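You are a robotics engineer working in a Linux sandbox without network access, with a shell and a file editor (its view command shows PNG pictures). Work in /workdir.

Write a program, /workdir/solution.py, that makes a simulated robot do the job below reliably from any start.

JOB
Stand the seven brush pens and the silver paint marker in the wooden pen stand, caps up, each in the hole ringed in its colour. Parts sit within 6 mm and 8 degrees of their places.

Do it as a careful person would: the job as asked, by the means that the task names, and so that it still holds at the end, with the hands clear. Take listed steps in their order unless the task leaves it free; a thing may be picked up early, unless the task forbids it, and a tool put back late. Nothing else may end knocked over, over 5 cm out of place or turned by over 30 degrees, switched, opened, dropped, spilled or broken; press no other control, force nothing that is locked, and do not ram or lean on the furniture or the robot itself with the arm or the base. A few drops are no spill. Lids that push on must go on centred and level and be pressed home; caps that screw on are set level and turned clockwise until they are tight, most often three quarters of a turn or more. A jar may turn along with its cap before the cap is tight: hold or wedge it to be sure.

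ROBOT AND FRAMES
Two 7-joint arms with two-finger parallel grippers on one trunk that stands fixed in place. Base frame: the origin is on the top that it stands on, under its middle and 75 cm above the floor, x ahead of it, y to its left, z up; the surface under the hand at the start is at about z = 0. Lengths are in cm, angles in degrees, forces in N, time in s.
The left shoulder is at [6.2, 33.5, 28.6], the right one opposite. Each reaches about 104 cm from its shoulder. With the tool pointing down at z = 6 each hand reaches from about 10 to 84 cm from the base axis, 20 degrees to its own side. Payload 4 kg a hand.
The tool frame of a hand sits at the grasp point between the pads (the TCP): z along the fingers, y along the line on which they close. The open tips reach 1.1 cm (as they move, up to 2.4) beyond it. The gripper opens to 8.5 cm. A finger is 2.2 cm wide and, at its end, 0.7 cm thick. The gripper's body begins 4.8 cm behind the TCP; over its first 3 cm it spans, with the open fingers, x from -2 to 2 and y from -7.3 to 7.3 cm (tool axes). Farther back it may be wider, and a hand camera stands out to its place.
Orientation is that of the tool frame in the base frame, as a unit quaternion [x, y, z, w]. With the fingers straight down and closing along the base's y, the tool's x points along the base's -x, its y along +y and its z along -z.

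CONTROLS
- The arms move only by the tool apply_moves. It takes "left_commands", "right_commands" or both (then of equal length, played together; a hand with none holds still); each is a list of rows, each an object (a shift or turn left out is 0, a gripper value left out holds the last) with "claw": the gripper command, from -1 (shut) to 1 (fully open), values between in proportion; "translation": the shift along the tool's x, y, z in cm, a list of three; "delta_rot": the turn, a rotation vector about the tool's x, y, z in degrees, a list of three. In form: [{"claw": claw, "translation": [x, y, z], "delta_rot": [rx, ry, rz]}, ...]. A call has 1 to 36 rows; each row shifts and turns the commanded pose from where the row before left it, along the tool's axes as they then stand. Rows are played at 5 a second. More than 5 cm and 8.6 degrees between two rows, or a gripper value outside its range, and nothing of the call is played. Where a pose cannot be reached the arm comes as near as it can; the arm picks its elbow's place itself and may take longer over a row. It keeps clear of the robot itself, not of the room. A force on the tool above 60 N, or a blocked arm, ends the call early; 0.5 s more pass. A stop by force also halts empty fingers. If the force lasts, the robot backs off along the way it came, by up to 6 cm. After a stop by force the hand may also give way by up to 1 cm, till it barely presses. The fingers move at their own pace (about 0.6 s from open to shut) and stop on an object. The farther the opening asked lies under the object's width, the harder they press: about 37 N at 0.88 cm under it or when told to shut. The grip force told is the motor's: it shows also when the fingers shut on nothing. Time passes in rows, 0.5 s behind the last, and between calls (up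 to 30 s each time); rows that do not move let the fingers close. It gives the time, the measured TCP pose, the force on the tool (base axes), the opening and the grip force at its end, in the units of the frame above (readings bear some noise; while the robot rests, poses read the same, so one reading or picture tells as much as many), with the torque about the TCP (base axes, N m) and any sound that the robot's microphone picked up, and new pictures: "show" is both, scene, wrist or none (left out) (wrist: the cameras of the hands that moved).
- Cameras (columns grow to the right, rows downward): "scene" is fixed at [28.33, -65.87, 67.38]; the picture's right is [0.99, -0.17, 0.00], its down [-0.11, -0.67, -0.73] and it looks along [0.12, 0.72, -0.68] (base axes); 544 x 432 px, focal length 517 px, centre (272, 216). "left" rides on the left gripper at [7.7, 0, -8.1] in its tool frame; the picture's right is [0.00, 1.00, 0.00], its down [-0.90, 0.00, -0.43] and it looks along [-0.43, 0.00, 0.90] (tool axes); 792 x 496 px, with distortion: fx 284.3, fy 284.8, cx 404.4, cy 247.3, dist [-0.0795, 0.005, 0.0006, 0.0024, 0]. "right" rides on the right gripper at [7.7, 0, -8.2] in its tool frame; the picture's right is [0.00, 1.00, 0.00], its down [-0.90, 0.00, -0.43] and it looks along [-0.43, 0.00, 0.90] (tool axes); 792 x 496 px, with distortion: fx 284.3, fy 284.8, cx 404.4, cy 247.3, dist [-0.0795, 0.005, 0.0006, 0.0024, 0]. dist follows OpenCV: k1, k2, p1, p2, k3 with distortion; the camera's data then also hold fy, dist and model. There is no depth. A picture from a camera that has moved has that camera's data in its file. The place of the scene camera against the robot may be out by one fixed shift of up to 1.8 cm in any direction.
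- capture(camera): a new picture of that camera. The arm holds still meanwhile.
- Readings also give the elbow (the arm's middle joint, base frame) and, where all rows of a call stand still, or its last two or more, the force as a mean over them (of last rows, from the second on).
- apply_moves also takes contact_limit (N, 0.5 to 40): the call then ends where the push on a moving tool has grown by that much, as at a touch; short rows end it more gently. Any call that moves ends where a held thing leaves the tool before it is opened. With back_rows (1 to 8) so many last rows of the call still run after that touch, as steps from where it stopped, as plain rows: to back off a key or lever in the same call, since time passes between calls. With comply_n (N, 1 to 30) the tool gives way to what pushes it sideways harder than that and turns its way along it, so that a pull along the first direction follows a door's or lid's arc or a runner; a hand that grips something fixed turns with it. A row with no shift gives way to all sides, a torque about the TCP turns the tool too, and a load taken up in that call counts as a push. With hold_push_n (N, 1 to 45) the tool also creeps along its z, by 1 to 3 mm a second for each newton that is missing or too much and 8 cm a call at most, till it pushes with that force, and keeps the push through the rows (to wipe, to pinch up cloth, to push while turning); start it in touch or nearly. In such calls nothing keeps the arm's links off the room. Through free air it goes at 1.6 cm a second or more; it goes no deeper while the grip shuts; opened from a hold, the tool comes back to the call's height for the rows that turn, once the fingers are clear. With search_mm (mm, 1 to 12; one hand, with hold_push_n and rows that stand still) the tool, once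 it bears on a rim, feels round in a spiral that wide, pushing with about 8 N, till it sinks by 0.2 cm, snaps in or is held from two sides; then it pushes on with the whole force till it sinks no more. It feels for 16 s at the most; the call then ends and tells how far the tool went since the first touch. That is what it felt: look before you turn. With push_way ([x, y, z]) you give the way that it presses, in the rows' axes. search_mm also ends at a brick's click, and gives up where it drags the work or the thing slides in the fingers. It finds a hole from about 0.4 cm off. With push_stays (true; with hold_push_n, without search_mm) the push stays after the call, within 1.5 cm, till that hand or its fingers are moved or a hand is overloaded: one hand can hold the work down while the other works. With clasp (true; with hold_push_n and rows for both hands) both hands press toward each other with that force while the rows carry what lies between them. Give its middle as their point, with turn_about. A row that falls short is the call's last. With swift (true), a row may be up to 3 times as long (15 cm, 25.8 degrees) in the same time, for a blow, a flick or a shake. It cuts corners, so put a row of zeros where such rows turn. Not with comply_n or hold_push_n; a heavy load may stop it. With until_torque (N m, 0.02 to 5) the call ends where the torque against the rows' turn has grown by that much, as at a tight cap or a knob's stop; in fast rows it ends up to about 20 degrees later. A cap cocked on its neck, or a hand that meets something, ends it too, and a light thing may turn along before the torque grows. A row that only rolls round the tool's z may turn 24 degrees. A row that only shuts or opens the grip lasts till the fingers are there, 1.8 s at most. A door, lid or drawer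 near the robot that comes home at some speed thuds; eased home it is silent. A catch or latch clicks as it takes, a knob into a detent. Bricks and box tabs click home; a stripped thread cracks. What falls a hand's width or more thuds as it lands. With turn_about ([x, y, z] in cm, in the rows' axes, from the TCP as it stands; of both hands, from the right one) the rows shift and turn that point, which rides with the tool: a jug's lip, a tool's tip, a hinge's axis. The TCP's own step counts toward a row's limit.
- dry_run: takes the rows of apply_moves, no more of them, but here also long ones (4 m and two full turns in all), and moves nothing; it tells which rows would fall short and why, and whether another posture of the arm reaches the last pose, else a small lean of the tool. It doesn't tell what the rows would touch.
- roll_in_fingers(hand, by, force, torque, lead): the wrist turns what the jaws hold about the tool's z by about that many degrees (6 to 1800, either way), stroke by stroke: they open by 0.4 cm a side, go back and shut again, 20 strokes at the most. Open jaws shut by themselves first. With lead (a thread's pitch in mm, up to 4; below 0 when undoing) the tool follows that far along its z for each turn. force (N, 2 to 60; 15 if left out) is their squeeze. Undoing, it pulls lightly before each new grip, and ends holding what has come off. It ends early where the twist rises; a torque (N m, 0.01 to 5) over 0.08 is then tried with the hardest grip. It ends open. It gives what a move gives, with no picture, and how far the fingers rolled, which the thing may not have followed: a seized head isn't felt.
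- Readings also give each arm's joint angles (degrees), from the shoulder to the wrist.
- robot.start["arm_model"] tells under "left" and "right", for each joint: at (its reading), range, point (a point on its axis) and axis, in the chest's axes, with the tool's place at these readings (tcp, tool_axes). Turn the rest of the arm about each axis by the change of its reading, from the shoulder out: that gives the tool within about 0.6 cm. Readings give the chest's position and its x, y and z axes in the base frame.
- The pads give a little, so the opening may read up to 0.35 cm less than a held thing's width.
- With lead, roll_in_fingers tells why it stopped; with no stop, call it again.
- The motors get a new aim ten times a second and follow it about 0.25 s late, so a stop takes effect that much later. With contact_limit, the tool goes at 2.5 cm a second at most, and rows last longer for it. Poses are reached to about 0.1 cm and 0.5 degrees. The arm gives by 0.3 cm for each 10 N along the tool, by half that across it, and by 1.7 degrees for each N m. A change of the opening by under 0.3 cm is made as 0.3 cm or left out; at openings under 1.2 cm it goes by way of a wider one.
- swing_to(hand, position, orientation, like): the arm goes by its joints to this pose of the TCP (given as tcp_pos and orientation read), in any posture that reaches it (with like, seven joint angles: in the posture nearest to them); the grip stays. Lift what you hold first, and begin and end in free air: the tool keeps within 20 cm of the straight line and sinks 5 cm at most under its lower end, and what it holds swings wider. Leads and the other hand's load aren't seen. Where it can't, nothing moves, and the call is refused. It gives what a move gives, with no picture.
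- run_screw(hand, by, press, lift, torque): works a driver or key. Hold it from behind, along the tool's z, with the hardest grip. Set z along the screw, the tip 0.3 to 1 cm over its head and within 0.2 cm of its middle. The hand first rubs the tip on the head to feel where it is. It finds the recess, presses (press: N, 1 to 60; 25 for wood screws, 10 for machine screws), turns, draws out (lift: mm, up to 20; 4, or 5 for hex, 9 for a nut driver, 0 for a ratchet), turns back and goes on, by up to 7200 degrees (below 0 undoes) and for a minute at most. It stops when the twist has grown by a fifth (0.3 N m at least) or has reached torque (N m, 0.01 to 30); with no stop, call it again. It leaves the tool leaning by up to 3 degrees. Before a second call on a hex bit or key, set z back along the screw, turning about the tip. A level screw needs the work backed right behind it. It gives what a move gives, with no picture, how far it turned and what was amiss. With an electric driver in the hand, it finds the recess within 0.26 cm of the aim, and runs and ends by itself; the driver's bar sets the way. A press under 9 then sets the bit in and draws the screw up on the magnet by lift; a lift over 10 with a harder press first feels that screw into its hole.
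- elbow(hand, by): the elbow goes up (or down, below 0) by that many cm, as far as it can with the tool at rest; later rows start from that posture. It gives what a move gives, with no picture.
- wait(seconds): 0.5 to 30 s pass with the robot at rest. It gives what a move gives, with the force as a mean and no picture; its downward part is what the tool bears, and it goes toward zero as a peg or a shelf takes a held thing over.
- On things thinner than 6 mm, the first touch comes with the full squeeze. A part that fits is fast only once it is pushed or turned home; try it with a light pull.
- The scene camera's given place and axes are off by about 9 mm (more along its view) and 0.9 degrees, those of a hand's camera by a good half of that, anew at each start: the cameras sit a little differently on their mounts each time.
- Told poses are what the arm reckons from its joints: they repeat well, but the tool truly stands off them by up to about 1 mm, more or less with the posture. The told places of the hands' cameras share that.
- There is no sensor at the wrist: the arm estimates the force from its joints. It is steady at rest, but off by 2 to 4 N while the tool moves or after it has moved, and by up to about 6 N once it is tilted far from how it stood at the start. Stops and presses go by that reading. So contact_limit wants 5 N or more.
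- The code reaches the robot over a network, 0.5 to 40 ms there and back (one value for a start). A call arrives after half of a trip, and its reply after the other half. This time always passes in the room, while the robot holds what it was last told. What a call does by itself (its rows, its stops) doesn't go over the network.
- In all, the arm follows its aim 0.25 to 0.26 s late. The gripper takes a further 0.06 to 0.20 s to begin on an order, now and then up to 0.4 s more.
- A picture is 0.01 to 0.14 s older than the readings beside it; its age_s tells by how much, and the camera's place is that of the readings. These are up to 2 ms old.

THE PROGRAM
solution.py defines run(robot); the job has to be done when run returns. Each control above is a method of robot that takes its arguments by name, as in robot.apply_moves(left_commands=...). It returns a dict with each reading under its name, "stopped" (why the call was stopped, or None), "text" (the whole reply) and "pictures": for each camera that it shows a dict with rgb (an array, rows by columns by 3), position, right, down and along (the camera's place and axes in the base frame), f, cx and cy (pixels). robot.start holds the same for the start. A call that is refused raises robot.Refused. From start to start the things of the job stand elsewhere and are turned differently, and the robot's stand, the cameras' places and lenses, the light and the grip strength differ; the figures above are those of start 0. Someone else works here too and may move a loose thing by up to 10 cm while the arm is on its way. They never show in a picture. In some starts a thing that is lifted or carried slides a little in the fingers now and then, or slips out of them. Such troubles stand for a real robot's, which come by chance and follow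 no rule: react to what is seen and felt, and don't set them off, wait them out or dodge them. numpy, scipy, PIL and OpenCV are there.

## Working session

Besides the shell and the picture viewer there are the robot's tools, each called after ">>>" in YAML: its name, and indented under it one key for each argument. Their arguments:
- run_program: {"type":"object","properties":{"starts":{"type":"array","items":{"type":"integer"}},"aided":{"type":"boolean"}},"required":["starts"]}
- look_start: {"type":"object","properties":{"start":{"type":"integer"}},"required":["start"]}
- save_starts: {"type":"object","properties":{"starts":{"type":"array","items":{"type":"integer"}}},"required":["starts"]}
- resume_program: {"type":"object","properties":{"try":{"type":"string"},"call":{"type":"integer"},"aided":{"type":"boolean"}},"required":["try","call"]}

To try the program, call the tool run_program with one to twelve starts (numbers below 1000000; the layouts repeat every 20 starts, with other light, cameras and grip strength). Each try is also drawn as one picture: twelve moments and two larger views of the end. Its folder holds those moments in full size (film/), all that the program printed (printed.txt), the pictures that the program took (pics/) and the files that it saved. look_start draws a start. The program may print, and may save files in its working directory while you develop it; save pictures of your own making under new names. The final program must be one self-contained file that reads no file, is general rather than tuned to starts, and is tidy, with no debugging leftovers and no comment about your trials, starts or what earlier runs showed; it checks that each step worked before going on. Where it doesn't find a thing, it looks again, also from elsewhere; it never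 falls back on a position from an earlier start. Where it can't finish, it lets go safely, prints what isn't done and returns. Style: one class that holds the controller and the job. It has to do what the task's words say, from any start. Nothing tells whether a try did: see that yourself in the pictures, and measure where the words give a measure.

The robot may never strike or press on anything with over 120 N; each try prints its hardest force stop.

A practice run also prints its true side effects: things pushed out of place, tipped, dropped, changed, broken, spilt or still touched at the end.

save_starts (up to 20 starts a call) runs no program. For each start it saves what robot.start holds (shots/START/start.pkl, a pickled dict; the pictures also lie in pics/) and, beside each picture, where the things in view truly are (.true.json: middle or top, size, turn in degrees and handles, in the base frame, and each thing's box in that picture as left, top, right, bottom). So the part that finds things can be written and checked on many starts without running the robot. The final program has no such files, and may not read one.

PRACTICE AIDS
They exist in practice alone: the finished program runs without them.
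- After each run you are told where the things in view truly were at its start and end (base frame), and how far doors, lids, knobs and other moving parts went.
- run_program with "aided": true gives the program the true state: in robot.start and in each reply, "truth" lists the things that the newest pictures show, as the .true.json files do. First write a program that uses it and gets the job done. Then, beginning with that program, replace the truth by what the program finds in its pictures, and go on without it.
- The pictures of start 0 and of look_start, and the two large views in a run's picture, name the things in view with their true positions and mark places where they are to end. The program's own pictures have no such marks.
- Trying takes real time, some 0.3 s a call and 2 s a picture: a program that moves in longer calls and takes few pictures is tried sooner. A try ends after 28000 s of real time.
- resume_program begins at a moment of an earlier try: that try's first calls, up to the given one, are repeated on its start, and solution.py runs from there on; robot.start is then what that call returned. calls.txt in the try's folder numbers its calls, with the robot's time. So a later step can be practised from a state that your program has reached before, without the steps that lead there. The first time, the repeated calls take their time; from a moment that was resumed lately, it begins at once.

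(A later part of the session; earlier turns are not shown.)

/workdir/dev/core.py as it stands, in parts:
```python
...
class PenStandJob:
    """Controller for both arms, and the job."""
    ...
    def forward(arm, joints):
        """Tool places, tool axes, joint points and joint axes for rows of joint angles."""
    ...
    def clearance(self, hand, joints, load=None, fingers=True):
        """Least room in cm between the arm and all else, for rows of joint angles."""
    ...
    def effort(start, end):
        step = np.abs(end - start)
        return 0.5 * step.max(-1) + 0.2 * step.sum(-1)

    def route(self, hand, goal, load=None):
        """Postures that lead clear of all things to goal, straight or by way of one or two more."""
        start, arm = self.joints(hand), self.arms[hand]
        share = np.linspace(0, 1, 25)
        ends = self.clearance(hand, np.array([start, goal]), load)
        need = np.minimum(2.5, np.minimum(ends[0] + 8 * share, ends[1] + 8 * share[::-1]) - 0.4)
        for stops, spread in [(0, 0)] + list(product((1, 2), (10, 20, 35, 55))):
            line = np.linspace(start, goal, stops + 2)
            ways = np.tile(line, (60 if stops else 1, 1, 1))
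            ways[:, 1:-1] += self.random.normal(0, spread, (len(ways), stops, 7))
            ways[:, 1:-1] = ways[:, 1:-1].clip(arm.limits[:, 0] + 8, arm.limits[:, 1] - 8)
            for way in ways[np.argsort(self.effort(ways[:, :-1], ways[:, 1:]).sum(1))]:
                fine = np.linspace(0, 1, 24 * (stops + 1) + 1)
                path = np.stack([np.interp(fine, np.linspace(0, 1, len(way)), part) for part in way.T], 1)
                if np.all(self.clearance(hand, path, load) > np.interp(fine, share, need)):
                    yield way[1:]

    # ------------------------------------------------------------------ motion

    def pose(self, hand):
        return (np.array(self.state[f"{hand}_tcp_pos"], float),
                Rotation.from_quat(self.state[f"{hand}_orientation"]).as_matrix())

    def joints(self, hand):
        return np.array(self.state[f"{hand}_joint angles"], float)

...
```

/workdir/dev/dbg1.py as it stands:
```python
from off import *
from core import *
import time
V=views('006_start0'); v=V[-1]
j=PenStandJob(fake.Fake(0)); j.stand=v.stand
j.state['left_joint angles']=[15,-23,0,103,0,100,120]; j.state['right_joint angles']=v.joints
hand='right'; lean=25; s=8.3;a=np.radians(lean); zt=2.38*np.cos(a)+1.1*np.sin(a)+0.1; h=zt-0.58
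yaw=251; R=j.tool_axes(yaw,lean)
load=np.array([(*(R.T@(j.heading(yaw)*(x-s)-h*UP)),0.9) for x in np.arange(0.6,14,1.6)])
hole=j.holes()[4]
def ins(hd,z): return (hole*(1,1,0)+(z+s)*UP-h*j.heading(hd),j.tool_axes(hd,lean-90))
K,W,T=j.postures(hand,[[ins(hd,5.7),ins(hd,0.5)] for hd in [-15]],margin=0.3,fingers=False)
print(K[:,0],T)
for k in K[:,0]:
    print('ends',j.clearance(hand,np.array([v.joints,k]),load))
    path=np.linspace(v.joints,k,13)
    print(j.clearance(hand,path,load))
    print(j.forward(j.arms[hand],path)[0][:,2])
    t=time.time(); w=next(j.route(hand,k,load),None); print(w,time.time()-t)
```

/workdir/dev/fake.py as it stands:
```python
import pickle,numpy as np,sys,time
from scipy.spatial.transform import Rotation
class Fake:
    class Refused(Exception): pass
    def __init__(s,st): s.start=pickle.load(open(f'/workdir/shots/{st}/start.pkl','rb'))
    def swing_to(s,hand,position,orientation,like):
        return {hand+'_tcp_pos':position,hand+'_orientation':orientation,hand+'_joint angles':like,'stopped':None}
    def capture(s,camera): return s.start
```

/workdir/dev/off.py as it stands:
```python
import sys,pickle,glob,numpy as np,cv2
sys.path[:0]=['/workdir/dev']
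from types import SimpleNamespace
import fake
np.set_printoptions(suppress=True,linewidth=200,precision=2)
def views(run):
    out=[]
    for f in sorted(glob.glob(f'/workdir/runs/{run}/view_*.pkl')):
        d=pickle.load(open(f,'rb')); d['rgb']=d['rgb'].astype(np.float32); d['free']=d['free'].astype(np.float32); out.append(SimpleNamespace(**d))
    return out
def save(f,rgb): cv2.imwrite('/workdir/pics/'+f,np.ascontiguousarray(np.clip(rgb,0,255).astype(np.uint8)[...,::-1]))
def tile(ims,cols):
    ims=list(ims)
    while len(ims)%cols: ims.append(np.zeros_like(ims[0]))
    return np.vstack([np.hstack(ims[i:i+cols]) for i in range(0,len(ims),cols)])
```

```bash
cd /workdir; python3 - <<'E'
import re
s=open('dev/core.py').read()
a=s.index('    def route(self'); b=s.index('    # ------------------------------------------------------------------ motion')
new='''    def shortfall(self, hand, ways, load):
        """How much room each way, a chain of postures, lacks where it is tightest."""
        share = np.linspace(0, 1, 18)[:, None]
        paths = (ways[:, :-1, None] + share * np.diff(ways, axis=1)[:, :, None]).reshape(len(ways), -1, 7)
        room = self.clearance(hand, paths.reshape(-1, 7), load).reshape(len(ways), -1)
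        need = 2.5
        for end in (0, -1):
            away = np.abs(paths - paths[:, [end]]).max(-1)
            need = np.minimum(need, room[:, [end]] - 0.3 + 0.06 * away)
        return (need - room).max(1).clip(0)

    def route(self, hand, goal, load=None):
        """Ways that lead clear of all things to goal, straight or by some postures in between."""
        start, limits = self.joints(hand), self.arms[hand].limits
        if not self.shortfall(hand, np.array([[start, goal]]), load)[0]:
            yield [goal]
        for stops, spread in product((1, 2, 3), (15, 40)):
            middle = np.linspace(start, goal, stops + 2)
            spread = np.pad(np.full((stops, 7), float(spread)), ((1, 1), (0, 0)))
            for turn in range(8):
                ways = middle + spread * self.random.normal(size=(60, *middle.shape))
                ways[:, 1:-1] = ways[:, 1:-1].clip(limits[:, 0] + 8, limits[:, 1] - 8)
                lack = self.shortfall(hand, ways, load)
                order = np.argsort(self.effort(ways[:, :-1], ways[:, 1:]).sum(1) + 60 * lack + 40 * (lack > 0))
                if turn >= 2 and not lack[order[0]]:
                    yield ways[order[0], 1:]
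                    break
                middle, spread = ways[order[:8]].mean(0), 0.3 * spread + 0.8 * ways[order[:8]].std(0)

'''
open('dev/core.py','w').write(s[:a]+new+s[b:])
E
cd dev; python3 dbg1.py | grep -v '^\[ *[0-9.]* *[0-9.-]* .*\]$' | tail -20; cd ..; cat dev/core.py dev/t2.py > solution.py
```

```text
[[  45.99   58.8   -45.    114.76   94.83  101.32   17.14]
 [  45.99   58.8   -45.    114.76  -85.17 -101.32 -162.86]
 [  55.09   52.43  -30.    115.08   89.99   88.28   16.73]
 [  65.16   48.71  -15.    115.47   85.79   76.86   17.23]] [ 89.08 227.1   18.     9.  ]
ends [2.94 1.19]
[[ 34.23  16.54 -23.54 130.39  95.85  33.2  -10.52]
 [ 45.99  58.8  -45.   114.76  94.83 101.32  17.14]] 0.4692347049713135
ends [2.94 1.21]
[array([  45.99,   58.8 ,  -45.  ,  114.76,  -85.17, -101.32, -162.86])] 0.0017571449279785156
ends [2.94 1.19]
[[ 49.2   10.02  -5.29 129.01  87.88  20.07 -40.68]
 [ 55.09  52.43 -30.   115.08  89.99  88.28  16.73]] 0.42235231399536133
ends [2.94 1.19]
[[ 69.18  14.82   5.02 137.    88.24  24.32 -25.59]
 [ 65.16  48.71 -15.   115.47  85.79  76.86  17.23]] 0.41796350479125977
```

>>> run_program:
  starts: [0]
  aided: true

```text
start 0: the program crashed; ended at 58 s after 41 calls; force stops 0; side effects: orange pen is still touched; picture: runs/007_start0/film.png
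truly, at the start (base frame, cm): sky blue brush pen middle [30.8, 17.5, 0.6], turned -127.0 degrees; paint marker middle [29.6, 8.2, 0.6], turned -112.0 degrees; red brush pen middle [25.8, 5.6, 0.6], turned -99.0 degrees; orange brush pen middle [37.6, -4.6, 0.6], turned 161.0 degrees; lime brush pen middle [34.9, -2.3, 0.6], turned 175.0 degrees; yellow brush pen middle [26.9, -17.2, 0.6], turned -73.0 degrees; navy brush pen middle [28.8, -20.1, 0.6], turned -66.0 degrees; pink brush pen middle [33.4, -28.7, 0.6], turned -62.0 degrees; dish of yellow paint middle [54.0, -30.5, 1.5], turned -90.0 degrees; pink pen cap middle [37.9, -26.3, 0.7], turned -62.0 degrees; dish of blue paint middle [55.0, -18.0, 1.5], turned -90.0 degrees; lid middle [57.0, -57.0, 21.0], turned -90.0 degrees; rinsing glass middle [52.0, -44.0, 4.6], turned -90.0 degrees; sky blue pen cap middle [35.0, 14.5, 0.6], turned -127.0 degrees; paint marker cap middle [34.9, 6.1, 0.6], turned -112.0 degrees; navy pen cap middle [33.5, -17.9, 0.7], turned -66.0 degrees
truly, at the end (base frame, cm): sky blue brush pen middle [30.8, 17.5, 0.6], turned -127.0 degrees; paint marker middle [29.6, 8.2, 0.6], turned -112.0 degrees; red brush pen middle [25.8, 5.6, 0.6], turned -99.0 degrees; orange brush pen middle [37.6, -4.7, 6.6], turned 161.0 degrees; lime brush pen middle [34.6, -2.2, 0.6], turned 173.0 degrees; yellow brush pen middle [26.9, -17.2, 0.6], turned -73.0 degrees; navy brush pen middle [28.8, -20.1, 0.6], turned -66.0 degrees; pink brush pen middle [33.4, -28.7, 0.6], turned -62.0 degrees; orange pen cap middle [36.0, -9.5, 6.7], turned 161.0 degrees; lime pen cap middle [34.1, -7.3, 0.6], turned 173.0 degrees; yellow pen cap middle [31.8, -15.7, 0.7], turned -73.0 degrees; cartoon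 sheet middle [27.0, -5.0, 0.0], its own corners [[20.3, 3.1, 0.0], [20.4, -13.6, 0.0], [33.8, -13.1, 0.0], [33.5, 3.6, 0.0]], 100% lying open; navy pen cap middle [33.5, -17.9, 0.7], turned -66.0 degrees; red pen cap middle [30.9, 4.7, 0.6], turned -99.0 degrees; drawing marker middle [25.4, -7.2, 0.6], turned -79.0 degrees; paint marker cap middle [34.9, 6.1, 0.6], turned -112.0 degrees
truly, parts that move: dial turns from 0 (shut) to 355 (open) degrees: 0 at the start, 0 to 0 on the way, 0 at the end
 swing right [ 42.  28.   0.  96.  12.  53. 106.] dq 1.3 [44.66 -4.33 17.54] dt 2.5
  swing right [  8.  32. -45. 101.  34.  51. 138.] dq 0.5 [44.74 -4.22 17.51] dt 2.9
  swing right [ 20.  33. -30. 106.  40.  39. 116.] dq 0.9 [45.99 -3.86 13.27] dt 1.9
  swing right [ 72.  33.   0. 118.  67.  50.  38.] dq 0.3 [39.02 -2.44 14.15] dt 4.8
0.10782941082342745 [44.98 -4.06  4.23 -0.22]
orange right 8 21
  cost 300.0 132.0 9.0 heading -15
  swing right [ 39.  27.  15. 132.  95. -24. -55.] dq 2.4 [37.04 -6.42  8.69] dt 6.7
  TRUTH orange [37.6, -4.6, 0.6] 161.0 90 [0.0, 1.2] in tool [-1.72 -0.05  8.13]
  move [37.01 -6.3   4.32] err [-0.05  0.01  0.08] F [-0.5, 0.4, -0.4] w 1.76 q [ 38.  35.  12. 134.  75. -24. -35.] None t 48.8
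  move [37.01 -6.3   3.02] err [ 0.04 -0.03 -0.08] F [-1.1, 0.3, 0.0] w 1.76 q [ 38.  38.  14. 134.  69. -27. -29.] None t 50.4
  move [37.01 -6.3   2.32] err [-0.04  0.09  0.36] F [-0.7, -0.4, 1.2] w 1.76 q [ 39.  38.  15. 134.  67. -28. -26.] stopped in row 8 (right hand): the force on the tool changed by as much as was asked; the commanded pose now lies on the row's line, as far along as the tool got t 52.5
  move [36.97 -6.21  2.83] err [ 0.02 -0.02 -0.07] F [-0.3, -0.2, -0.2] w 1.76 q [ 39.  38.  15. 134.  67. -28. -26.] None t 53.2
  grip 1.04 37.1
  TRUTH orange [37.5, -4.6, 0.6] 161.0 90 [0.0, 1.2] in tool [ 0.63 -0.05  2.68]
  move [37.01 -6.3   8.72] err [0.05 0.02 0.05] F [-0.9, 0.4, -1.5] w 1.04 q [ 36.  27.  11. 132.  97. -22. -58.] None t 55.7
  TRUTH orange [37.6, -4.7, 6.6] 161.0 89 [5.9, 7.3] in tool [ 0.61 -0.    2.67]
Traceback (most recent call last):
  File "solution.py", line 493, in run
    for c in ('orange','lime','pink','navy','yellow'): j.one(c,'right')
                                                       ~~~~~^^^^^^^^^^^
  File "solution.py", line 478, in one
    self.swing(hand,K[v,0],load); self.look(hand,'hover'); self.tell(c,hand)
    ~~~~~~~~~~^^^^^^^^^^^^^^^^^^
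  File "solution.py", line 441, in swing
    t=self.state['time']; PenStandJob.swing(self,hand,goal,load)
                          ~~~~~~~~~~~~~~~~~^^^^^^^^^^^^^^^^^^^^^
  File "solution.py", line 247, in swing
    raise self.Trouble(f"no clear way for the {hand} arm")
<run_path>.PenStandJob.Trouble: no clear way for the right arm
```

```bash
cd /workdir; cat > dev/t3.py <<'E'

def run(robot):
    np.set_printoptions(suppress=True,linewidth=200,precision=2)
    print([k for k in robot.start])
    j=PenStandJob(robot)
    hand='right'
    print(j.joints(hand),j.pose(hand)[0])
    def go(q):
        place, axes, _, _ = j.forward(j.arms[hand], q)
        try:
            r=robot.swing_to(hand=hand, position=place[0].tolist(), like=list(q),orientation=Rotation.from_matrix(axes[0]).as_quat().tolist())
            j.state.update(r); print('ok',q,j.joints(hand),place[0]); return True
        except robot.Refused as e: print('refused',q,place[0],e)
    go([35.18,12.14,-9.58,127.98,91.89,17.95,-33.03])
    go([39.23,6.83,-4.11,133.87,80.51,39.86,-5.45])
    go([38,15,11,125,97,-22,-58])
    go([38,15,0,120,92,10,-40])
    go([65.09,48.7,-15.,115.51,85.86,76.84,17.2])
E
cat dev/core.py dev/t3.py > solution.py
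```

```text
(no output)
```

>>> resume_program:
  try: "007_start0"
  call: 36
  aided: true

```text
start 0: the program ran to its end; ended at 67 s after 5 calls; force stops 0; side effects: orange pen is still touched; picture: runs/008_start0/film.png
truly, at the start (base frame, cm): sky blue brush pen middle [30.8, 17.5, 0.6], turned -127.0 degrees; paint marker middle [29.6, 8.2, 0.6], turned -112.0 degrees; red brush pen middle [25.8, 5.6, 0.6], turned -99.0 degrees; orange brush pen middle [37.6, -4.6, 0.6], turned 161.0 degrees; lime brush pen middle [34.9, -2.3, 0.6], turned 175.0 degrees; yellow brush pen middle [26.9, -17.2, 0.6], turned -73.0 degrees; navy brush pen middle [28.8, -20.1, 0.6], turned -66.0 degrees; pink brush pen middle [33.4, -28.7, 0.6], turned -62.0 degrees; dish of yellow paint middle [54.0, -30.5, 1.5], turned -90.0 degrees; pink pen cap middle [37.9, -26.3, 0.7], turned -62.0 degrees; dish of blue paint middle [55.0, -18.0, 1.5], turned -90.0 degrees; lid middle [57.0, -57.0, 21.0], turned -90.0 degrees; rinsing glass middle [52.0, -44.0, 4.6], turned -90.0 degrees; sky blue pen cap middle [35.0, 14.5, 0.6], turned -127.0 degrees; paint marker cap middle [34.9, 6.1, 0.6], turned -112.0 degrees; navy pen cap middle [33.5, -17.9, 0.7], turned -66.0 degrees
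truly, at the end (base frame, cm): sky blue brush pen middle [30.8, 17.5, 0.6], turned -127.0 degrees; paint marker middle [29.6, 8.2, 0.6], turned -112.0 degrees; red brush pen middle [25.8, 5.6, 0.6], turned -99.0 degrees; orange brush pen middle [45.0, -2.1, 12.3], turned -104.0 degrees; lime brush pen middle [34.6, -2.2, 0.6], turned 173.0 degrees; yellow brush pen middle [26.9, -17.2, 0.6], turned -73.0 degrees; navy brush pen middle [28.8, -20.1, 0.6], turned -66.0 degrees; pink brush pen middle [33.4, -28.7, 0.6], turned -62.0 degrees; orange pen cap middle [44.9, -2.0, 17.4], turned -104.0 degrees; lime pen cap middle [34.1, -7.3, 0.6], turned 173.0 degrees; paint marker cap middle [34.9, 6.1, 0.6], turned -112.0 degrees; red pen cap middle [30.9, 4.7, 0.6], turned -99.0 degrees; cartoon sheet middle [27.0, -5.0, 0.0], its own corners [[20.3, 3.1, 0.0], [20.4, -13.6, 0.0], [33.8, -13.1, 0.0], [33.5, 3.6, 0.0]], 100% lying open; sky blue pen cap middle [35.0, 14.5, 0.6], turned -127.0 degrees; yellow pen cap middle [31.8, -15.7, 0.7], turned -73.0 degrees; navy pen cap middle [33.5, -17.9, 0.7], turned -66.0 degrees
truly, parts that move: dial turns from 0 (shut) to 355 (open) degrees: 0 at the start, 0 to 0 on the way, 0 at the end
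['stopped', 'text', 'time', 'left_tcp_pos', 'left_orientation', 'left_contact_force', 'left_moment', 'left_width', 'left_grip_force', 'left_joint angles', 'left_elbow', 'right_tcp_pos', 'right_orientation', 'right_contact_force', 'right_moment', 'right_width', 'right_grip_force', 'right_joint angles', 'right_elbow', "right joints allow a turn about the tool's z of", 'chest position', 'chest axes', 'truth', 'pictures', 'arm_model']
[ 36.3  26.8  10.6 131.9  97.2 -21.7 -57.8] [37.05 -6.31  8.79]
refused [35.18, 12.14, -9.58, 127.98, 91.89, 17.95, -33.03] [46.62 -5.95 23.04] it found no way there; nothing moved
refused [39.23, 6.83, -4.11, 133.87, 80.51, 39.86, -5.45] [ 46.48 -21.52  25.42] it found no way there; nothing moved
ok [38, 15, 11, 125, 97, -22, -58] [ 36.4  15.    9.2 125.   97.2 -21.7 -57.9] [44.03 -0.57 21.84]
ok [38, 15, 0, 120, 92, 10, -40] [ 37.3  15.1  -0.9 120.1  93.2  10.3 -41. ] [52.41 -3.42 25.56]
ok [65.09, 48.7, -15.0, 115.51, 85.86, 76.84, 17.2] [ 65.6  48.7 -14.4 115.2  85.4  76.6  17.4] [42.92 -1.51 14.  ]
```

```bash
cd /workdir; cat > dev/dbg1.py <<'E'
from off import *
from core import *
import time
V=views('007_start0'); v=V[-1]
j=PenStandJob(fake.Fake(0)); j.stand=v.stand
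j.state['left_joint angles']=[15,-23,0,103,0,100,120]; j.state['right_joint angles']=v.joints
hand='right'
print(j.arms[hand].limits)
for q in ([35.18,12.14,-9.58,127.98,91.89,17.95,-33.03],[39.23,6.83,-4.11,133.87,80.51,39.86,-5.45],[38,15,11,125,97,-22,-58]):
    path=np.linspace(v.joints,q,9)
    p,R,pts,_=j.forward(j.arms[hand],path)
    print(np.hstack([p,pts[:,5],pts[:,3],R[:,:,2],j.clearance(hand,path)[:,None]]))
E
cd dev; python3 dbg1.py; cat ../runs/008_start0/calls.txt | tail -5
```

```text
[[-175.  175.]
 [-126.  126.]
 [-175.  175.]
 [   2.  145.]
 [-175.  175.]
 [-117.  117.]
 [-175.  175.]]
[[ 37.06  -6.24   8.83  32.86 -18.51  36.93  21.7  -22.15  66.1    0.14   0.4   -0.91   4.2 ]
 [ 38.55  -6.09   9.95  32.36 -17.73  37.95  20.73 -22.91  66.7    0.2    0.38  -0.9    4.17]
 [ 39.99  -5.95  11.28  31.79 -16.98  39.01  19.74 -23.68  67.26   0.27   0.36  -0.9    5.05]
 [ 41.38  -5.84  12.8   31.14 -16.25  40.09  18.73 -24.46  67.78   0.33   0.34  -0.88   6.18]
 [ 42.68  -5.76  14.51  30.43 -15.56  41.19  17.7  -25.24  68.26   0.4    0.32  -0.86   7.53]
 [ 43.87  -5.72  16.4   29.64 -14.9   42.31  16.66 -26.03  68.7    0.46   0.3   -0.84   9.32]
 [ 44.93  -5.73  18.47  28.78 -14.29  43.44  15.61 -26.82  69.09   0.52   0.28  -0.81  11.31]
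 [ 45.86  -5.81  20.69  27.84 -13.71  44.58  14.54 -27.61  69.44   0.58   0.26  -0.77  13.07]
 [ 46.62  -5.96  23.04  26.83 -13.17  45.71  13.46 -28.41  69.75   0.64   0.23  -0.73  12.31]]
[[ 37.06  -6.24   8.83  32.86 -18.51  36.93  21.7  -22.15  66.1    0.14   0.4   -0.91   4.2 ]
 [ 39.31  -7.46   9.99  31.96 -17.99  38.15  20.29 -23.05  66.9    0.24   0.34  -0.91   3.92]
 [ 41.34  -8.91  11.48  31.   -17.52  39.36  18.86 -23.98  67.63   0.33   0.28  -0.9    4.91]
 [ 43.1  -10.56  13.29  29.99 -17.12  40.54  17.42 -24.95  68.28   0.42   0.21  -0.88   6.21]
 [ 44.54 -12.42  15.36  28.91 -16.77  41.71  15.98 -25.95  68.86   0.51   0.14  -0.85   8.18]
 [ 45.63 -14.47  17.65  27.78 -16.49  42.85  14.53 -26.99  69.36   0.58   0.07  -0.81  10.41]
 [ 46.33 -16.69  20.12  26.6  -16.27  43.96  13.08 -28.06  69.78   0.64  -0.01  -0.77  12.54]
 [ 46.61 -19.05  22.72  25.36 -16.11  45.03  11.63 -29.16  70.12   0.69  -0.1   -0.72  12.24]
 [ 46.48 -21.53  25.42  24.08 -16.01  46.05  10.18 -30.28  70.38   0.72  -0.18  -0.67  12.37]]
[[ 37.06  -6.24   8.83  32.86 -18.51  36.93  21.7  -22.15  66.1    0.14   0.4   -0.91   4.2 ]
 [ 38.11  -5.44  10.23  33.02 -18.35  37.9   20.88 -22.67  66.57   0.17   0.42  -0.89   4.59]
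 [ 39.12  -4.66  11.71  33.15 -18.21  38.88  20.05 -23.2   67.03   0.19   0.44  -0.88   5.55]
 [ 40.07  -3.91  13.24  33.25 -18.09  39.89  19.22 -23.75  67.46   0.22   0.46  -0.86   6.88]
 [ 40.97  -3.18  14.85  33.32 -17.99  40.92  18.39 -24.31  67.86   0.25   0.48  -0.84   8.47]
 [ 41.82  -2.48  16.51  33.36 -17.91  41.97  17.55 -24.88  68.23   0.27   0.5   -0.82  10.  ]
 [ 42.62  -1.81  18.23  33.37 -17.85  43.03  16.7  -25.46  68.58   0.3    0.52  -0.8   11.61]
 [ 43.35  -1.18  20.01  33.35 -17.82  44.11  15.86 -26.05  68.91   0.32   0.54  -0.78  13.36]
 [ 44.03  -0.58  21.84  33.29 -17.81  45.2   15.01 -26.66  69.2    0.35   0.56  -0.75  13.84]]
35 54.5 s capture
36 55.7 s apply_moves
37 57.8 s swing_to
38 60.2 s swing_to
39 66.5 s swing_to
```

```bash
cd /workdir; cat > dev/t3.py <<'E'

def run(robot):
    import pickle,time
    np.set_printoptions(suppress=True,linewidth=200,precision=0)
    j=PenStandJob(robot); j.stand=np.array([44.98,-4.06,4.23,-0.22])
    hand='right'
    rng=np.random.default_rng(1); log=[]
    load=np.array([(x,0,2.3,1.5) for x in (-6,-3,0,3,6,9)])
    def go(q):
        q0=j.joints(hand)
        place, axes, _, _ = j.forward(j.arms[hand], q)
        try:
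            r=robot.swing_to(hand=hand, position=place[0].tolist(), like=list(q),orientation=Rotation.from_matrix(axes[0]).as_quat().tolist())
            j.state.update(r); print('ok     ',q0,q,np.abs(j.joints(hand)-q).max().round(1),place[0],r['stopped']); log.append((q0,q,j.joints(hand)))
        except robot.Refused as e: print('refused',q0,q,place[0],e); log.append((q0,q,None))
    go(np.array([38,15,11,125,97,-22,-58.]))
    go(np.array([35.18,12.14,-9.58,127.98,91.89,17.95,-33.03]))
    go(np.array([39.23,6.83,-4.11,133.87,80.51,39.86,-5.45]))
    n=0
    while n<90:
        q=np.array([35,15,0,120,80,20,-20])+rng.normal(size=7)*[15,15,20,12,30,35,30]
        q=q.clip(j.arms[hand].limits[:,0]+8,j.arms[hand].limits[:,1]-8)
        if j.clearance(hand,np.linspace(j.joints(hand),q,25),load).min()>4:
            go(q); n+=1
    pickle.dump(log,open('log.pkl','wb'))
E
cat dev/core.py dev/t3.py > solution.py
```

```text
(no output)
```

>>> resume_program:
  try: "007_start0"
  call: 36
  aided: true

```text
start 0: the program ran to its end; ended at 200 s after 93 calls; force stops 0; side effects: orange pen is still touched; picture: runs/009_start0/film.png
truly, at the start (base frame, cm): sky blue brush pen middle [30.8, 17.5, 0.6], turned -127.0 degrees; paint marker middle [29.6, 8.2, 0.6], turned -112.0 degrees; red brush pen middle [25.8, 5.6, 0.6], turned -99.0 degrees; orange brush pen middle [37.6, -4.6, 0.6], turned 161.0 degrees; lime brush pen middle [34.9, -2.3, 0.6], turned 175.0 degrees; yellow brush pen middle [26.9, -17.2, 0.6], turned -73.0 degrees; navy brush pen middle [28.8, -20.1, 0.6], turned -66.0 degrees; pink brush pen middle [33.4, -28.7, 0.6], turned -62.0 degrees; dish of yellow paint middle [54.0, -30.5, 1.5], turned -90.0 degrees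; pink pen cap middle [37.9, -26.3, 0.7], turned -62.0 degrees; dish of blue paint middle [55.0, -18.0, 1.5], turned -90.0 degrees; lid middle [57.0, -57.0, 21.0], turned -90.0 degrees; rinsing glass middle [52.0, -44.0, 4.6], turned -90.0 degrees; sky blue pen cap middle [35.0, 14.5, 0.6], turned -127.0 degrees; paint marker cap middle [34.9, 6.1, 0.6], turned -112.0 degrees; navy pen cap middle [33.5, -17.9, 0.7], turned -66.0 degrees
truly, at the end (base frame, cm): sky blue brush pen middle [30.8, 17.5, 0.6], turned -127.0 degrees; paint marker middle [29.6, 8.2, 0.6], turned -112.0 degrees; red brush pen middle [25.8, 5.6, 0.6], turned -99.0 degrees; orange brush pen middle [51.5, -18.8, 26.8], turned -96.0 degrees; lime brush pen middle [34.6, -2.2, 0.6], turned 173.0 degrees; yellow brush pen middle [26.9, -17.2, 0.6], turned -73.0 degrees; navy brush pen middle [28.8, -20.1, 0.6], turned -66.0 degrees; pink brush pen middle [33.4, -28.7, 0.6], turned -62.0 degrees; orange pen cap middle [53.1, -21.0, 31.3], turned -96.0 degrees; dish of blue paint middle [55.0, -18.0, 1.5], turned -90.0 degrees; dish of yellow paint middle [54.0, -30.5, 1.5], turned -90.0 degrees; pink pen cap middle [37.9, -26.3, 0.7], turned -62.0 degrees; navy pen cap middle [33.5, -17.9, 0.7], turned -66.0 degrees; yellow pen cap middle [31.8, -15.7, 0.7], turned -73.0 degrees; lime pen cap middle [34.1, -7.3, 0.6], turned 173.0 degrees; rinsing glass middle [52.0, -44.0, 4.6], turned -90.0 degrees
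truly, parts that move: dial turns from 0 (shut) to 355 (open) degrees: 0 at the start, 0 to 0 on the way, 0 at the end
d
ok      [ 39.  -1.  -7. 110.  44. -26.  -7.] [ 57.   6.  19. 135.  54.  -6.   8.] 4.3 [40. -3. 23.] None
refused [ 53.   6.  15. 135.  53.  -5.   9.] [ 38.  16. -36. 100.  96.  70. -41.] [51.  4. 51.] it found no way there; nothing moved
ok      [ 53.   6.  15. 135.  53.  -5.   9.] [ 22.  18.   9. 127.  67. -48.  24.] 1.6 [50. -1. 30.] None
ok      [ 21.  18.   8. 127.  66. -47.  24.] [ 45.  -3.  19. 132.  74. -21. -91.] 2.7 [44. -3. 36.] None
ok      [ 42.  -3.  16. 132.  73. -21. -90.] [ 15.  17.  -3. 117. 109. -25. -48.] 1.8 [52. -5. 25.] None
refused [ 16.  17.  -1. 117. 108. -26. -47.] [ 45.   3. -20. 110. 116.  29. -30.] [43. 14. 53.] it found no way there; nothing moved
refused [ 16.  17.  -1. 117. 108. -26. -47.] [ 33.  15. -13. 130.  11.  -9.  -2.] [40.  4. 22.] it found no way there; nothing moved
refused [ 16.  17.  -1. 117. 108. -26. -47.] [ 46.  10.  32. 136.  96.   3. -11.] [ 49. -25.  20.] it found no way there; nothing moved
ok      [ 16.  17.  -1. 117. 108. -26. -47.] [ 27.   9.  -9. 113. 139. -37. -11.] 0.8 [37.  4. 29.] None
refused [ 26.   9. -10. 113. 140. -37. -12.] [ 46.  10.   8. 126.  38.  -6.   8.] [46.  1. 27.] it found no way there; nothing moved
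ok      [ 26.   9. -10. 113. 140. -37. -12.] [ 32.  -1.  15. 133. 147.   1.  -0.] 8.0 [ 50. -20.  29.] None
refused [ 24.  -1.   7. 133. 143.   1.   4.] [ 33.   1. -20. 130.  83.  32. -44.] [45. -9. 31.] it found no way there; nothing moved
refused [ 24.  -1.   7. 133. 143.   1.   4.] [ 47.  -7. -15. 137.  72.  18. -60.] [32. -2. 29.] it found no way there; nothing moved
refused [ 24.  -1.   7. 133. 143.   1.   4.] [ 30.  -5. -12. 127.  55.  -2.  20.] [42.  1. 38.] it found no way there; nothing moved
refused [ 24.  -1.   7. 133. 143.   1.   4.] [ 42.  23.  20. 113.  68. -52.   2.] [49. 12. 35.] it found no way there; nothing moved
refused [ 24.  -1.   7. 133. 143.   1.   4.] [ 32.  15. -22. 127.  99.  26. -68.] [45. -2. 23.] it found no way there; nothing moved
refused [ 24.  -1.   7. 133. 143.   1.   4.] [ 22.  14. -17. 125. 110.  -6. -25.] [43.  1. 22.] it found no way there; nothing moved
refused [ 24.  -1.   7. 133. 143.   1.   4.] [ 32.  18.  25. 117. 102. -54.  12.] [47. -2. 28.] it found no way there; nothing moved
refused [ 24.  -1.   7. 133. 143.   1.   4.] [ 46.  17. -16. 129.  99.  14.   3.] [35.  5. 18.] it found no way there; nothing moved
refused [ 24.  -1.   7. 133. 143.   1.   4.] [ 46.  -2.  -4. 137.  45.   3. -20.] [33. -2. 26.] it found no way there; nothing moved
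```

```bash
cd /workdir; cut -c1-150 runs/009_start0/printed.txt
```

```text
ok      [ 36.  27.  11. 132.  97. -22. -58.] [ 38.  15.  11. 125.  97. -22. -58.] 2.0 [44. -1. 22.] None
ok      [ 37.  15.  10. 125.  99. -22. -60.] [ 35.  12. -10. 128.  92.  18. -33.] 0.7 [47. -6. 23.] None
ok      [ 35.  12. -10. 128.  92.  18. -34.] [ 39.   7.  -4. 134.  81.  40.  -5.] 1.1 [ 46. -22.  25.] None
ok      [ 39.   7.  -4. 133.  79.  40.  -4.] [ 44.  20.   6. 120.  96.  -6. -25.] 0.5 [47.  3. 19.] None
ok      [ 44.  20.   6. 120.  96.  -6. -24.] [ 34.   1.  -2. 121.  81.   2.  -2.] 6.4 [50. -3. 37.] None
refused [ 40.   2.   4. 122.  86.   2.  -8.] [ 48.  20. -16. 129.  65.  51. -52.] [ 39. -13.  18.] it found no way there; nothing moved
ok      [ 40.   2.   4. 122.  86.   2.  -8.] [ 18.  18.  -9. 123. 103. -38. -12.] 0.5 [37.  4. 24.] None
ok      [ 18.  18. -10. 123. 103. -38. -12.] [ 13.  13.  -9. 129.  86. -37. -56.] 0.5 [41.  1. 27.] None
refused [ 13.  13.  -9. 129.  86. -37. -56.] [ 48.  25. -13. 120.  93.  36.   6.] [47.  2. 20.] it found no way there; nothing moved
refused [ 13.  13.  -9. 129.  86. -37. -56.] [ 39.  14.  -5. 133.  12.  15. -19.] [34. -8. 14.] it found no way there; nothing moved
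refused [ 13.  13.  -9. 129.  86. -37. -56.] [ 39.  12. -17. 116.  51.  20. -54.] [42.  5. 27.] it found no way there; nothing moved
ok      [ 13.  13.  -9. 129.  86. -37. -56.] [ 41.  19. -23. 130.  62. -17. -47.] 0.8 [19. 15. 21.] None
ok      [ 42.  19. -23. 130.  62. -17. -46.] [ 38.   8.  25. 132.  -1.  21. -69.] 1.3 [ 42. -25.  17.] None
ok      [ 36.   8.  23. 132.  -1.  21. -69.] [ 25.   7. -25. 126.  46.  -6.  -9.] 1.4 [37.  8. 30.] None
refused [ 26.   7. -24. 126.  44.  -6.  -8.] [ 24.  -2.   2. 118.  86. -36.  34.] [45.  3. 47.] it found no way there; nothing moved
refused [ 26.   7. -24. 126.  44.  -6.  -8.] [ 48.   8.  -6. 126.  53.  35. -14.] [ 41. -10.  23.] it found no way there; nothing moved
ok      [ 26.   7. -24. 126.  44.  -6.  -8.] [ 37.  19. -16. 128. 134.   9. -38.] 1.4 [39.  5. 19.] None
ok      [ 38.  19. -14. 128. 133.   9. -37.] [ 33.  16.  -4. 127.  89.   8.  10.] 0.9 [47. -7. 19.] None
ok      [ 33.  16.  -5. 127.  88.   8.  11.] [ 59.  26.  -8. 123.  81.  12. -26.] 0.9 [30. 10. 13.] None
ok      [ 59.  26.  -9. 123.  82.  12. -27.] [ 37.  22. -18. 120.  34.  29.  -1.] 0.5 [36. -3. 14.] None
ok      [ 37.  21. -18. 120.  35.  29.  -2.] [ 46.  -1.  19. 127.  32.  74.  49.] 6.6 [ 29. -39.  27.] None
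refused [ 40.  -1.  12. 127.  32.  74.  49.] [ 42.  -1.   3. 135.  46.   0. -43.] [40. -5. 28.] it found no way there; nothing moved
ok      [ 40.  -1.  12. 127.  32.  74.  49.] [ 24.  -7. -36. 101.  63.  56. -15.] 0.3 [46. -7. 56.] None
refused [ 24.  -7. -35. 101.  64.  56. -15.] [ 26.  -1. -11. 115.  63. -30. -34.] [42. 11. 53.] it found no way there; nothing moved
refused [ 24.  -7. -35. 101.  64.  56. -15.] [ 50. -18.  -5.  95.  85.  -6. -83.] [30.  9. 83.] it found no way there; nothing moved
refused [ 24.  -7. -35. 101.  64.  56. -15.] [ 50.  10.  11. 111.  39. -39. -37.] [47. 17. 54.] it found no way there; nothing moved
ok      [ 24.  -7. -35. 101.  64.  56. -15.] [ 26.  17. -23. 123.  80.  39.   9.] 0.8 [ 50. -11.  23.] None
ok      [ 26.  17. -24. 123.  80.  39.   8.] [ 61.   9.  21. 110.  53.  -2. -49.] 17.6 [52.  8. 40.] None
ok      [ 56.   9.  15. 110.  36.  -1. -32.] [ 42.  19. -22. 127.  28.  14. -39.] 1.9 [27.  4. 15.] None
refused [ 43.  19. -20. 127.  26.  13. -37.] [ 29.  -3.   9. 134.  89.  -1. -31.] [ 48. -17.  29.] it found no way there; nothing moved
ok      [ 43.  19. -20. 127.  26.  13. -37.] [ 38.  -7.   3. 122.  63.   5. -15.] 3.1 [49. -6. 43.] None
refused [ 35.  -7.  -0. 122.  62.   4. -14.] [ 25.   1. -31. 132.  77.  75. -57.] [ 44. -29.  39.] it found no way there; nothing moved
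refused [ 35.  -7.  -0. 122.  62.   4. -14.] [ 30.  27.   4. 120.  85. -25.  -8.] [47.  2. 16.] it found no way there; nothing moved
refused [ 35.  -7.  -0. 122.  62.   4. -14.] [ 34.   9.  11. 129.  95.  -4.  23.] [ 50. -12.  24.] it found no way there; nothing moved
refused [ 35.  -7.  -0. 122.  62.   4. -14.] [ 35.  19. -17. 125. 122. -27. -26.] [22.  8. 18.] it found no way there; nothing moved
refused [ 35.  -7.  -0. 122.  62.   4. -14.] [ 38.  13.  -4. 137. 118.  49. -43.] [ 53. -18.  30.] it found no way there; nothing moved
ok      [ 35.  -7.  -0. 122.  62.   4. -14.] [ 36.   9. -17. 110.  35.  23.  -9.] 0.8 [44.  5. 33.] None
ok      [ 36.   9. -17. 111.  36.  23. -10.] [ 46. -12.  16. 120.  36.  23.   4.] 1.2 [ 49. -16.  42.] None
refused [ 46. -12.  16. 119.  35.  23.   5.] [ 43.  26.  18. 130.  78. -54. -43.] [35.  7. 21.] it found no way there; nothing moved
ok      [ 46. -12.  16. 119.  35.  23.   5.] [ 40.   8.  13. 129.  81.  85. -50.] 4.6 [ 42. -48.  43.] None
ok      [ 36.   8.   9. 129.  81.  86. -50.] [ 49.   8. -16. 127.  61.  49. -56.] 1.8 [ 39. -11.  25.] None
refused [ 50.   8. -14. 126.  60.  49. -55.] [ 20.  28.  19. 128.  90.  99. -57.] [ 38. -59.  46.] it found no way there; nothing moved
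refused [ 50.   8. -14. 126.  60.  49. -55.] [ 31.  25. -18. 129.  37. -47. -60.] [35. 18. 31.] it found no way there; nothing moved
ok      [ 50.   8. -14. 126.  60.  49. -55.] [ 10.  15.  -7. 124.  49. 109. -23.] 1.2 [ 22. -51.  40.] None
ok      [ 11.  14.  -5. 124.  48. 108. -23.] [ -9.  19.  11. 127.  44.  53. -46.] 1.2 [ 26. -58.  18.] None
ok      [-10.  19.   9. 127.  44.  53. -46.] [ 14.  24.   6. 137.  66.  64.   7.] 2.0 [ 31. -55.  22.] None
ok      [ 13.  24.   4. 137.  66.  65.   6.] [ 35.   2.  24. 137.  79.  70. -24.] 9.3 [ 36. -56.  36.] None
refused [ 26.   2.  15. 137.  79.  70. -24.] [ 55. -11.  17. 127.  98. -34.   5.] [29.  7. 44.] it found no way there; nothing moved
ok      [ 26.   2.  15. 137.  79.  70. -24.] [ 62.  -8.  -2. 137. 113.  67. -34.] 4.8 [ 44. -13.  52.] None
refused [ 58.  -8.  -6. 137. 114.  66. -34.] [ 46.  15. -11. 121.  21.   0. -32.] [36. 12. 25.] it found no way there; nothing moved
refused [ 58.  -8.  -6. 137. 114.  66. -34.] [ 53.  27.   3. 123.  58. -48. -27.] [27. 22. 26.] it found no way there; nothing moved
ok      [ 58.  -8.  -6. 137. 114.  66. -34.] [ 17.   3. -19. 122.  86.  87.  10.] 1.0 [ 47. -42.  49.] None
ok      [ 18.   3. -18. 121.  86.  87.  10.] [ 53.  21.  -3. 112.  35. -10. -31.] 4.1 [39. 22. 29.] None
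refused [ 52.  21.  -4. 112.  31. -11. -27.] [ 37. -11.  -3. 125. 111.  47. -14.] [ 53. -21.  56.] it found no way there; nothing moved
ok      [ 52.  21.  -4. 112.  31. -11. -27.] [ 33.  18.   3. 124.  53. -45. -31.] 0.6 [46. 10. 35.] None
refused [ 33.  18.   3. 124.  53. -44. -32.] [ 50.  24.   5. 124.  58.  48.  12.] [ 44. -23.  17.] it found no way there; nothing moved
ok      [ 33.  18.   3. 124.  53. -44. -32.] [ 49.  28.  19. 119.  94. -12. -50.] 2.1 [49. -1. 14.] None
refused [ 48.  28.  17. 119.  95. -11. -51.] [  58.   24.   -8.  116.   72.   60. -103.] [46. -7. 24.] it found no way there; nothing moved
ok      [ 48.  28.  17. 119.  95. -11. -51.] [ 55.  29.  15. 114. 105. -19. -24.] 2.1 [42. 10. 15.] None
ok      [ 54.  29.  14. 114. 107. -18. -26.] [ 32.  -1. -13. 110.  45. -25.  -7.] 6.4 [40. 15. 60.] None
refused [ 39.  -1.  -7. 110.  44. -26.  -7.] [ 52.  10.  16. 131. 131.  13. -30.] [50. -8. 26.] it found no way there; nothing moved
refused [ 39.  -1.  -7. 110.  44. -26.  -7.] [ 41.  16.   6. 136.  67.  28. -49.] [ 42. -24.  15.] it found no way there; nothing moved
refused [ 39.  -1.  -7. 110.  44. -26.  -7.] [ 33.   5. -15. 117.  67.  33.   4.] [50. -8. 34.] it found no way there; nothing moved
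refused [ 39.  -1.  -7. 110.  44. -26.  -7.] [ 13.  30. -45. 123. 101.  -3. -27.] [31. 11. 18.] it found no way there; nothing moved
refused [ 39.  -1.  -7. 110.  44. -26.  -7.] [ 46.  12. -15. 111.  91.  48.  -5.] [52.  1. 40.] it found no way there; nothing moved
refused [ 39.  -1.  -7. 110.  44. -26.  -7.] [  7.  15.  -8. 137. 120.  17.  10.] [ 50. -29.  17.] it found no way there; nothing moved
refused [ 39.  -1.  -7. 110.  44. -26.  -7.] [ 43.  17. -15. 107.  88.   2. -61.] [41. 20. 34.] it found no way there; nothing moved
refused [ 39.  -1.  -7. 110.  44. -26.  -7.] [ 35.   2. -33. 137.  77.  53.   2.] [ 39. -14.  29.] it found no way there; nothing moved
refused [ 39.  -1.  -7. 110.  44. -26.  -7.] [ 24.  16.  -7. 132.  93.   8.  30.] [ 46. -13.  16.] it found no way there; nothing moved
refused [ 39.  -1.  -7. 110.  44. -26.  -7.] [ 43.  22. -16. 125.  36.  36. -48.] [32. -9. 12.] it found no way there; nothing moved
refused [ 39.  -1.  -7. 110.  44. -26.  -7.] [ 31.   5. -15. 131.  55.  33. -10.] [ 41. -16.  22.] it found no way there; nothing moved
refused [ 39.  -1.  -7. 110.  44. -26.  -7.] [ 45.  20. -22. 137.  92.  18. -36.] [29. -1. 12.] it found no way there; nothing moved
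refused [ 39.  -1.  -7. 110.  44. -26.  -7.] [ 43.  -0.  -2. 120.  57.  51. -63.] [ 47. -21.  34.] it found no way there; nothing moved
ok      [ 39.  -1.  -7. 110.  44. -26.  -7.] [ 57.   6.  19. 135.  54.  -6.   8.] 4.3 [40. -3. 23.] None
refused [ 53.   6.  15. 135.  53.  -5.   9.] [ 38.  16. -36. 100.  96.  70. -41.] [51.  4. 51.] it found no way there; nothing moved
ok      [ 53.   6.  15. 135.  53.  -5.   9.] [ 22.  18.   9. 127.  67. -48.  24.] 1.6 [50. -1. 30.] None
ok      [ 21.  18.   8. 127.  66. -47.  24.] [ 45.  -3.  19. 132.  74. -21. -91.] 2.7 [44. -3. 36.] None
ok      [ 42.  -3.  16. 132.  73. -21. -90.] [ 15.  17.  -3. 117. 109. -25. -48.] 1.8 [52. -5. 25.] None
refused [ 16.  17.  -1. 117. 108. -26. -47.] [ 45.   3. -20. 110. 116.  29. -30.] [43. 14. 53.] it found no way there; nothing moved
refused [ 16.  17.  -1. 117. 108. -26. -47.] [ 33.  15. -13. 130.  11.  -9.  -2.] [40.  4. 22.] it found no way there; nothing moved
refused [ 16.  17.  -1. 117. 108. -26. -47.] [ 46.  10.  32. 136.  96.   3. -11.] [ 49. -25.  20.] it found no way there; nothing moved
ok      [ 16.  17.  -1. 117. 108. -26. -47.] [ 27.   9.  -9. 113. 139. -37. -11.] 0.8 [37.  4. 29.] None
refused [ 26.   9. -10. 113. 140. -37. -12.] [ 46.  10.   8. 126.  38.  -6.   8.] [46.  1. 27.] it found no way there; nothing moved
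ok      [ 26.   9. -10. 113. 140. -37. -12.] [ 32.  -1.  15. 133. 147.   1.  -0.] 8.0 [ 50. -20.  29.] None
refused [ 24.  -1.   7. 133. 143.   1.   4.] [ 33.   1. -20. 130.  83.  32. -44.] [45. -9. 31.] it found no way there; nothing moved
refused [ 24.  -1.   7. 133. 143.   1.   4.] [ 47.  -7. -15. 137.  72.  18. -60.] [32. -2. 29.] it found no way there; nothing moved
refused [ 24.  -1.   7. 133. 143.   1.   4.] [ 30.  -5. -12. 127.  55.  -2.  20.] [42.  1. 38.] it found no way there; nothing moved
refused [ 24.  -1.   7. 133. 143.   1.   4.] [ 42.  23.  20. 113.  68. -52.   2.] [49. 12. 35.] it found no way there; nothing moved
refused [ 24.  -1.   7. 133. 143.   1.   4.] [ 32.  15. -22. 127.  99.  26. -68.] [45. -2. 23.] it found no way there; nothing moved
refused [ 24.  -1.   7. 133. 143.   1.   4.] [ 22.  14. -17. 125. 110.  -6. -25.] [43.  1. 22.] it found no way there; nothing moved
refused [ 24.  -1.   7. 133. 143.   1.   4.] [ 32.  18.  25. 117. 102. -54.  12.] [47. -2. 28.] it found no way there; nothing moved
refused [ 24.  -1.   7. 133. 143.   1.   4.] [ 46.  17. -16. 129.  99.  14.   3.] [35.  5. 18.] it found no way there; nothing moved
refused [ 24.  -1.   7. 133. 143.   1.   4.] [ 46.  -2.  -4. 137.  45.   3. -20.] [33. -2. 26.] it found no way there; nothing moved
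```

```bash
cd /workdir; cat > dev/dbg1.py <<'E'
from off import *
from core import *
from scipy.spatial.transform import Slerp
j=PenStandJob(fake.Fake(0)); hand='right'
log=pickle.load(open('/workdir/runs/009_start0/log.pkl','rb'))
q0=np.array([ 36.3,26.8,10.6,131.9,97.2,-21.7,-57.8])
log+= [(q0,np.array([35.18,12.14,-9.58,127.98,91.89,17.95,-33.03]),None),(q0,np.array([39.23,6.83,-4.11,133.87,80.51,39.86,-5.45]),None)]
rows=[]
for a,b,r in log:
    t=np.linspace(0,1,41); path=np.linspace(a,b,41)
    p,R,pts,ax=j.forward(j.arms[hand],path)
    line=np.linspace(p[0],p[-1],41)
    sl=Slerp([0,1],Rotation.from_matrix(R[[0,-1]]))(t)
    dev=np.degrees((sl.inv()*Rotation.from_matrix(R)).magnitude()).max()
    J=np.concatenate([np.cross(ax,p[:,None]-pts)/100,ax],-1)
    sv=np.linalg.svd(J,compute_uv=False)[:,-1]
    rows.append([r is not None,np.linalg.norm(p-line,axis=1).max(),min(p[0,2],p[-1,2])-p[:,2].min(),dev,100*sv[0],100*sv[-1],100*sv.min(),np.abs(b-a).max(),np.linalg.norm(p[0]-p[-1]),np.degrees(Rotation.from_matrix(R[0].T@R[-1]).magnitude()),a[1],b[1],a[5],b[5],np.linalg.norm(b-a)])
rows=np.array(rows)
np.set_printoptions(precision=1)
print('ok dev sink rotdev sv0 sv1 svmin dq dist rot q2a q2b q6a q6b')
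print(rows[np.lexsort((rows[:,7],rows[:,0]))])
E
cd dev; python3 dbg1.py
```

```text
ok dev sink rotdev sv0 sv1 svmin dq dist rot q2a q2b q6a q6b
[[  0.    1.3   0.  ...   0.8  -6.5  53.3]
 [  0.    3.1   0.  ...   4.4 -25.3  51.5]
 [  0.    1.8   0.  ... -26.    3.3  69.2]
 ...
 [  1.    2.7   0.  ...  -6.3   9.2  97.2]
 [  1.   14.3   4.3 ...  86.7 -10.4 125.2]
 [  1.    1.    0.  ... -47.4 -21.1 123. ]]
```

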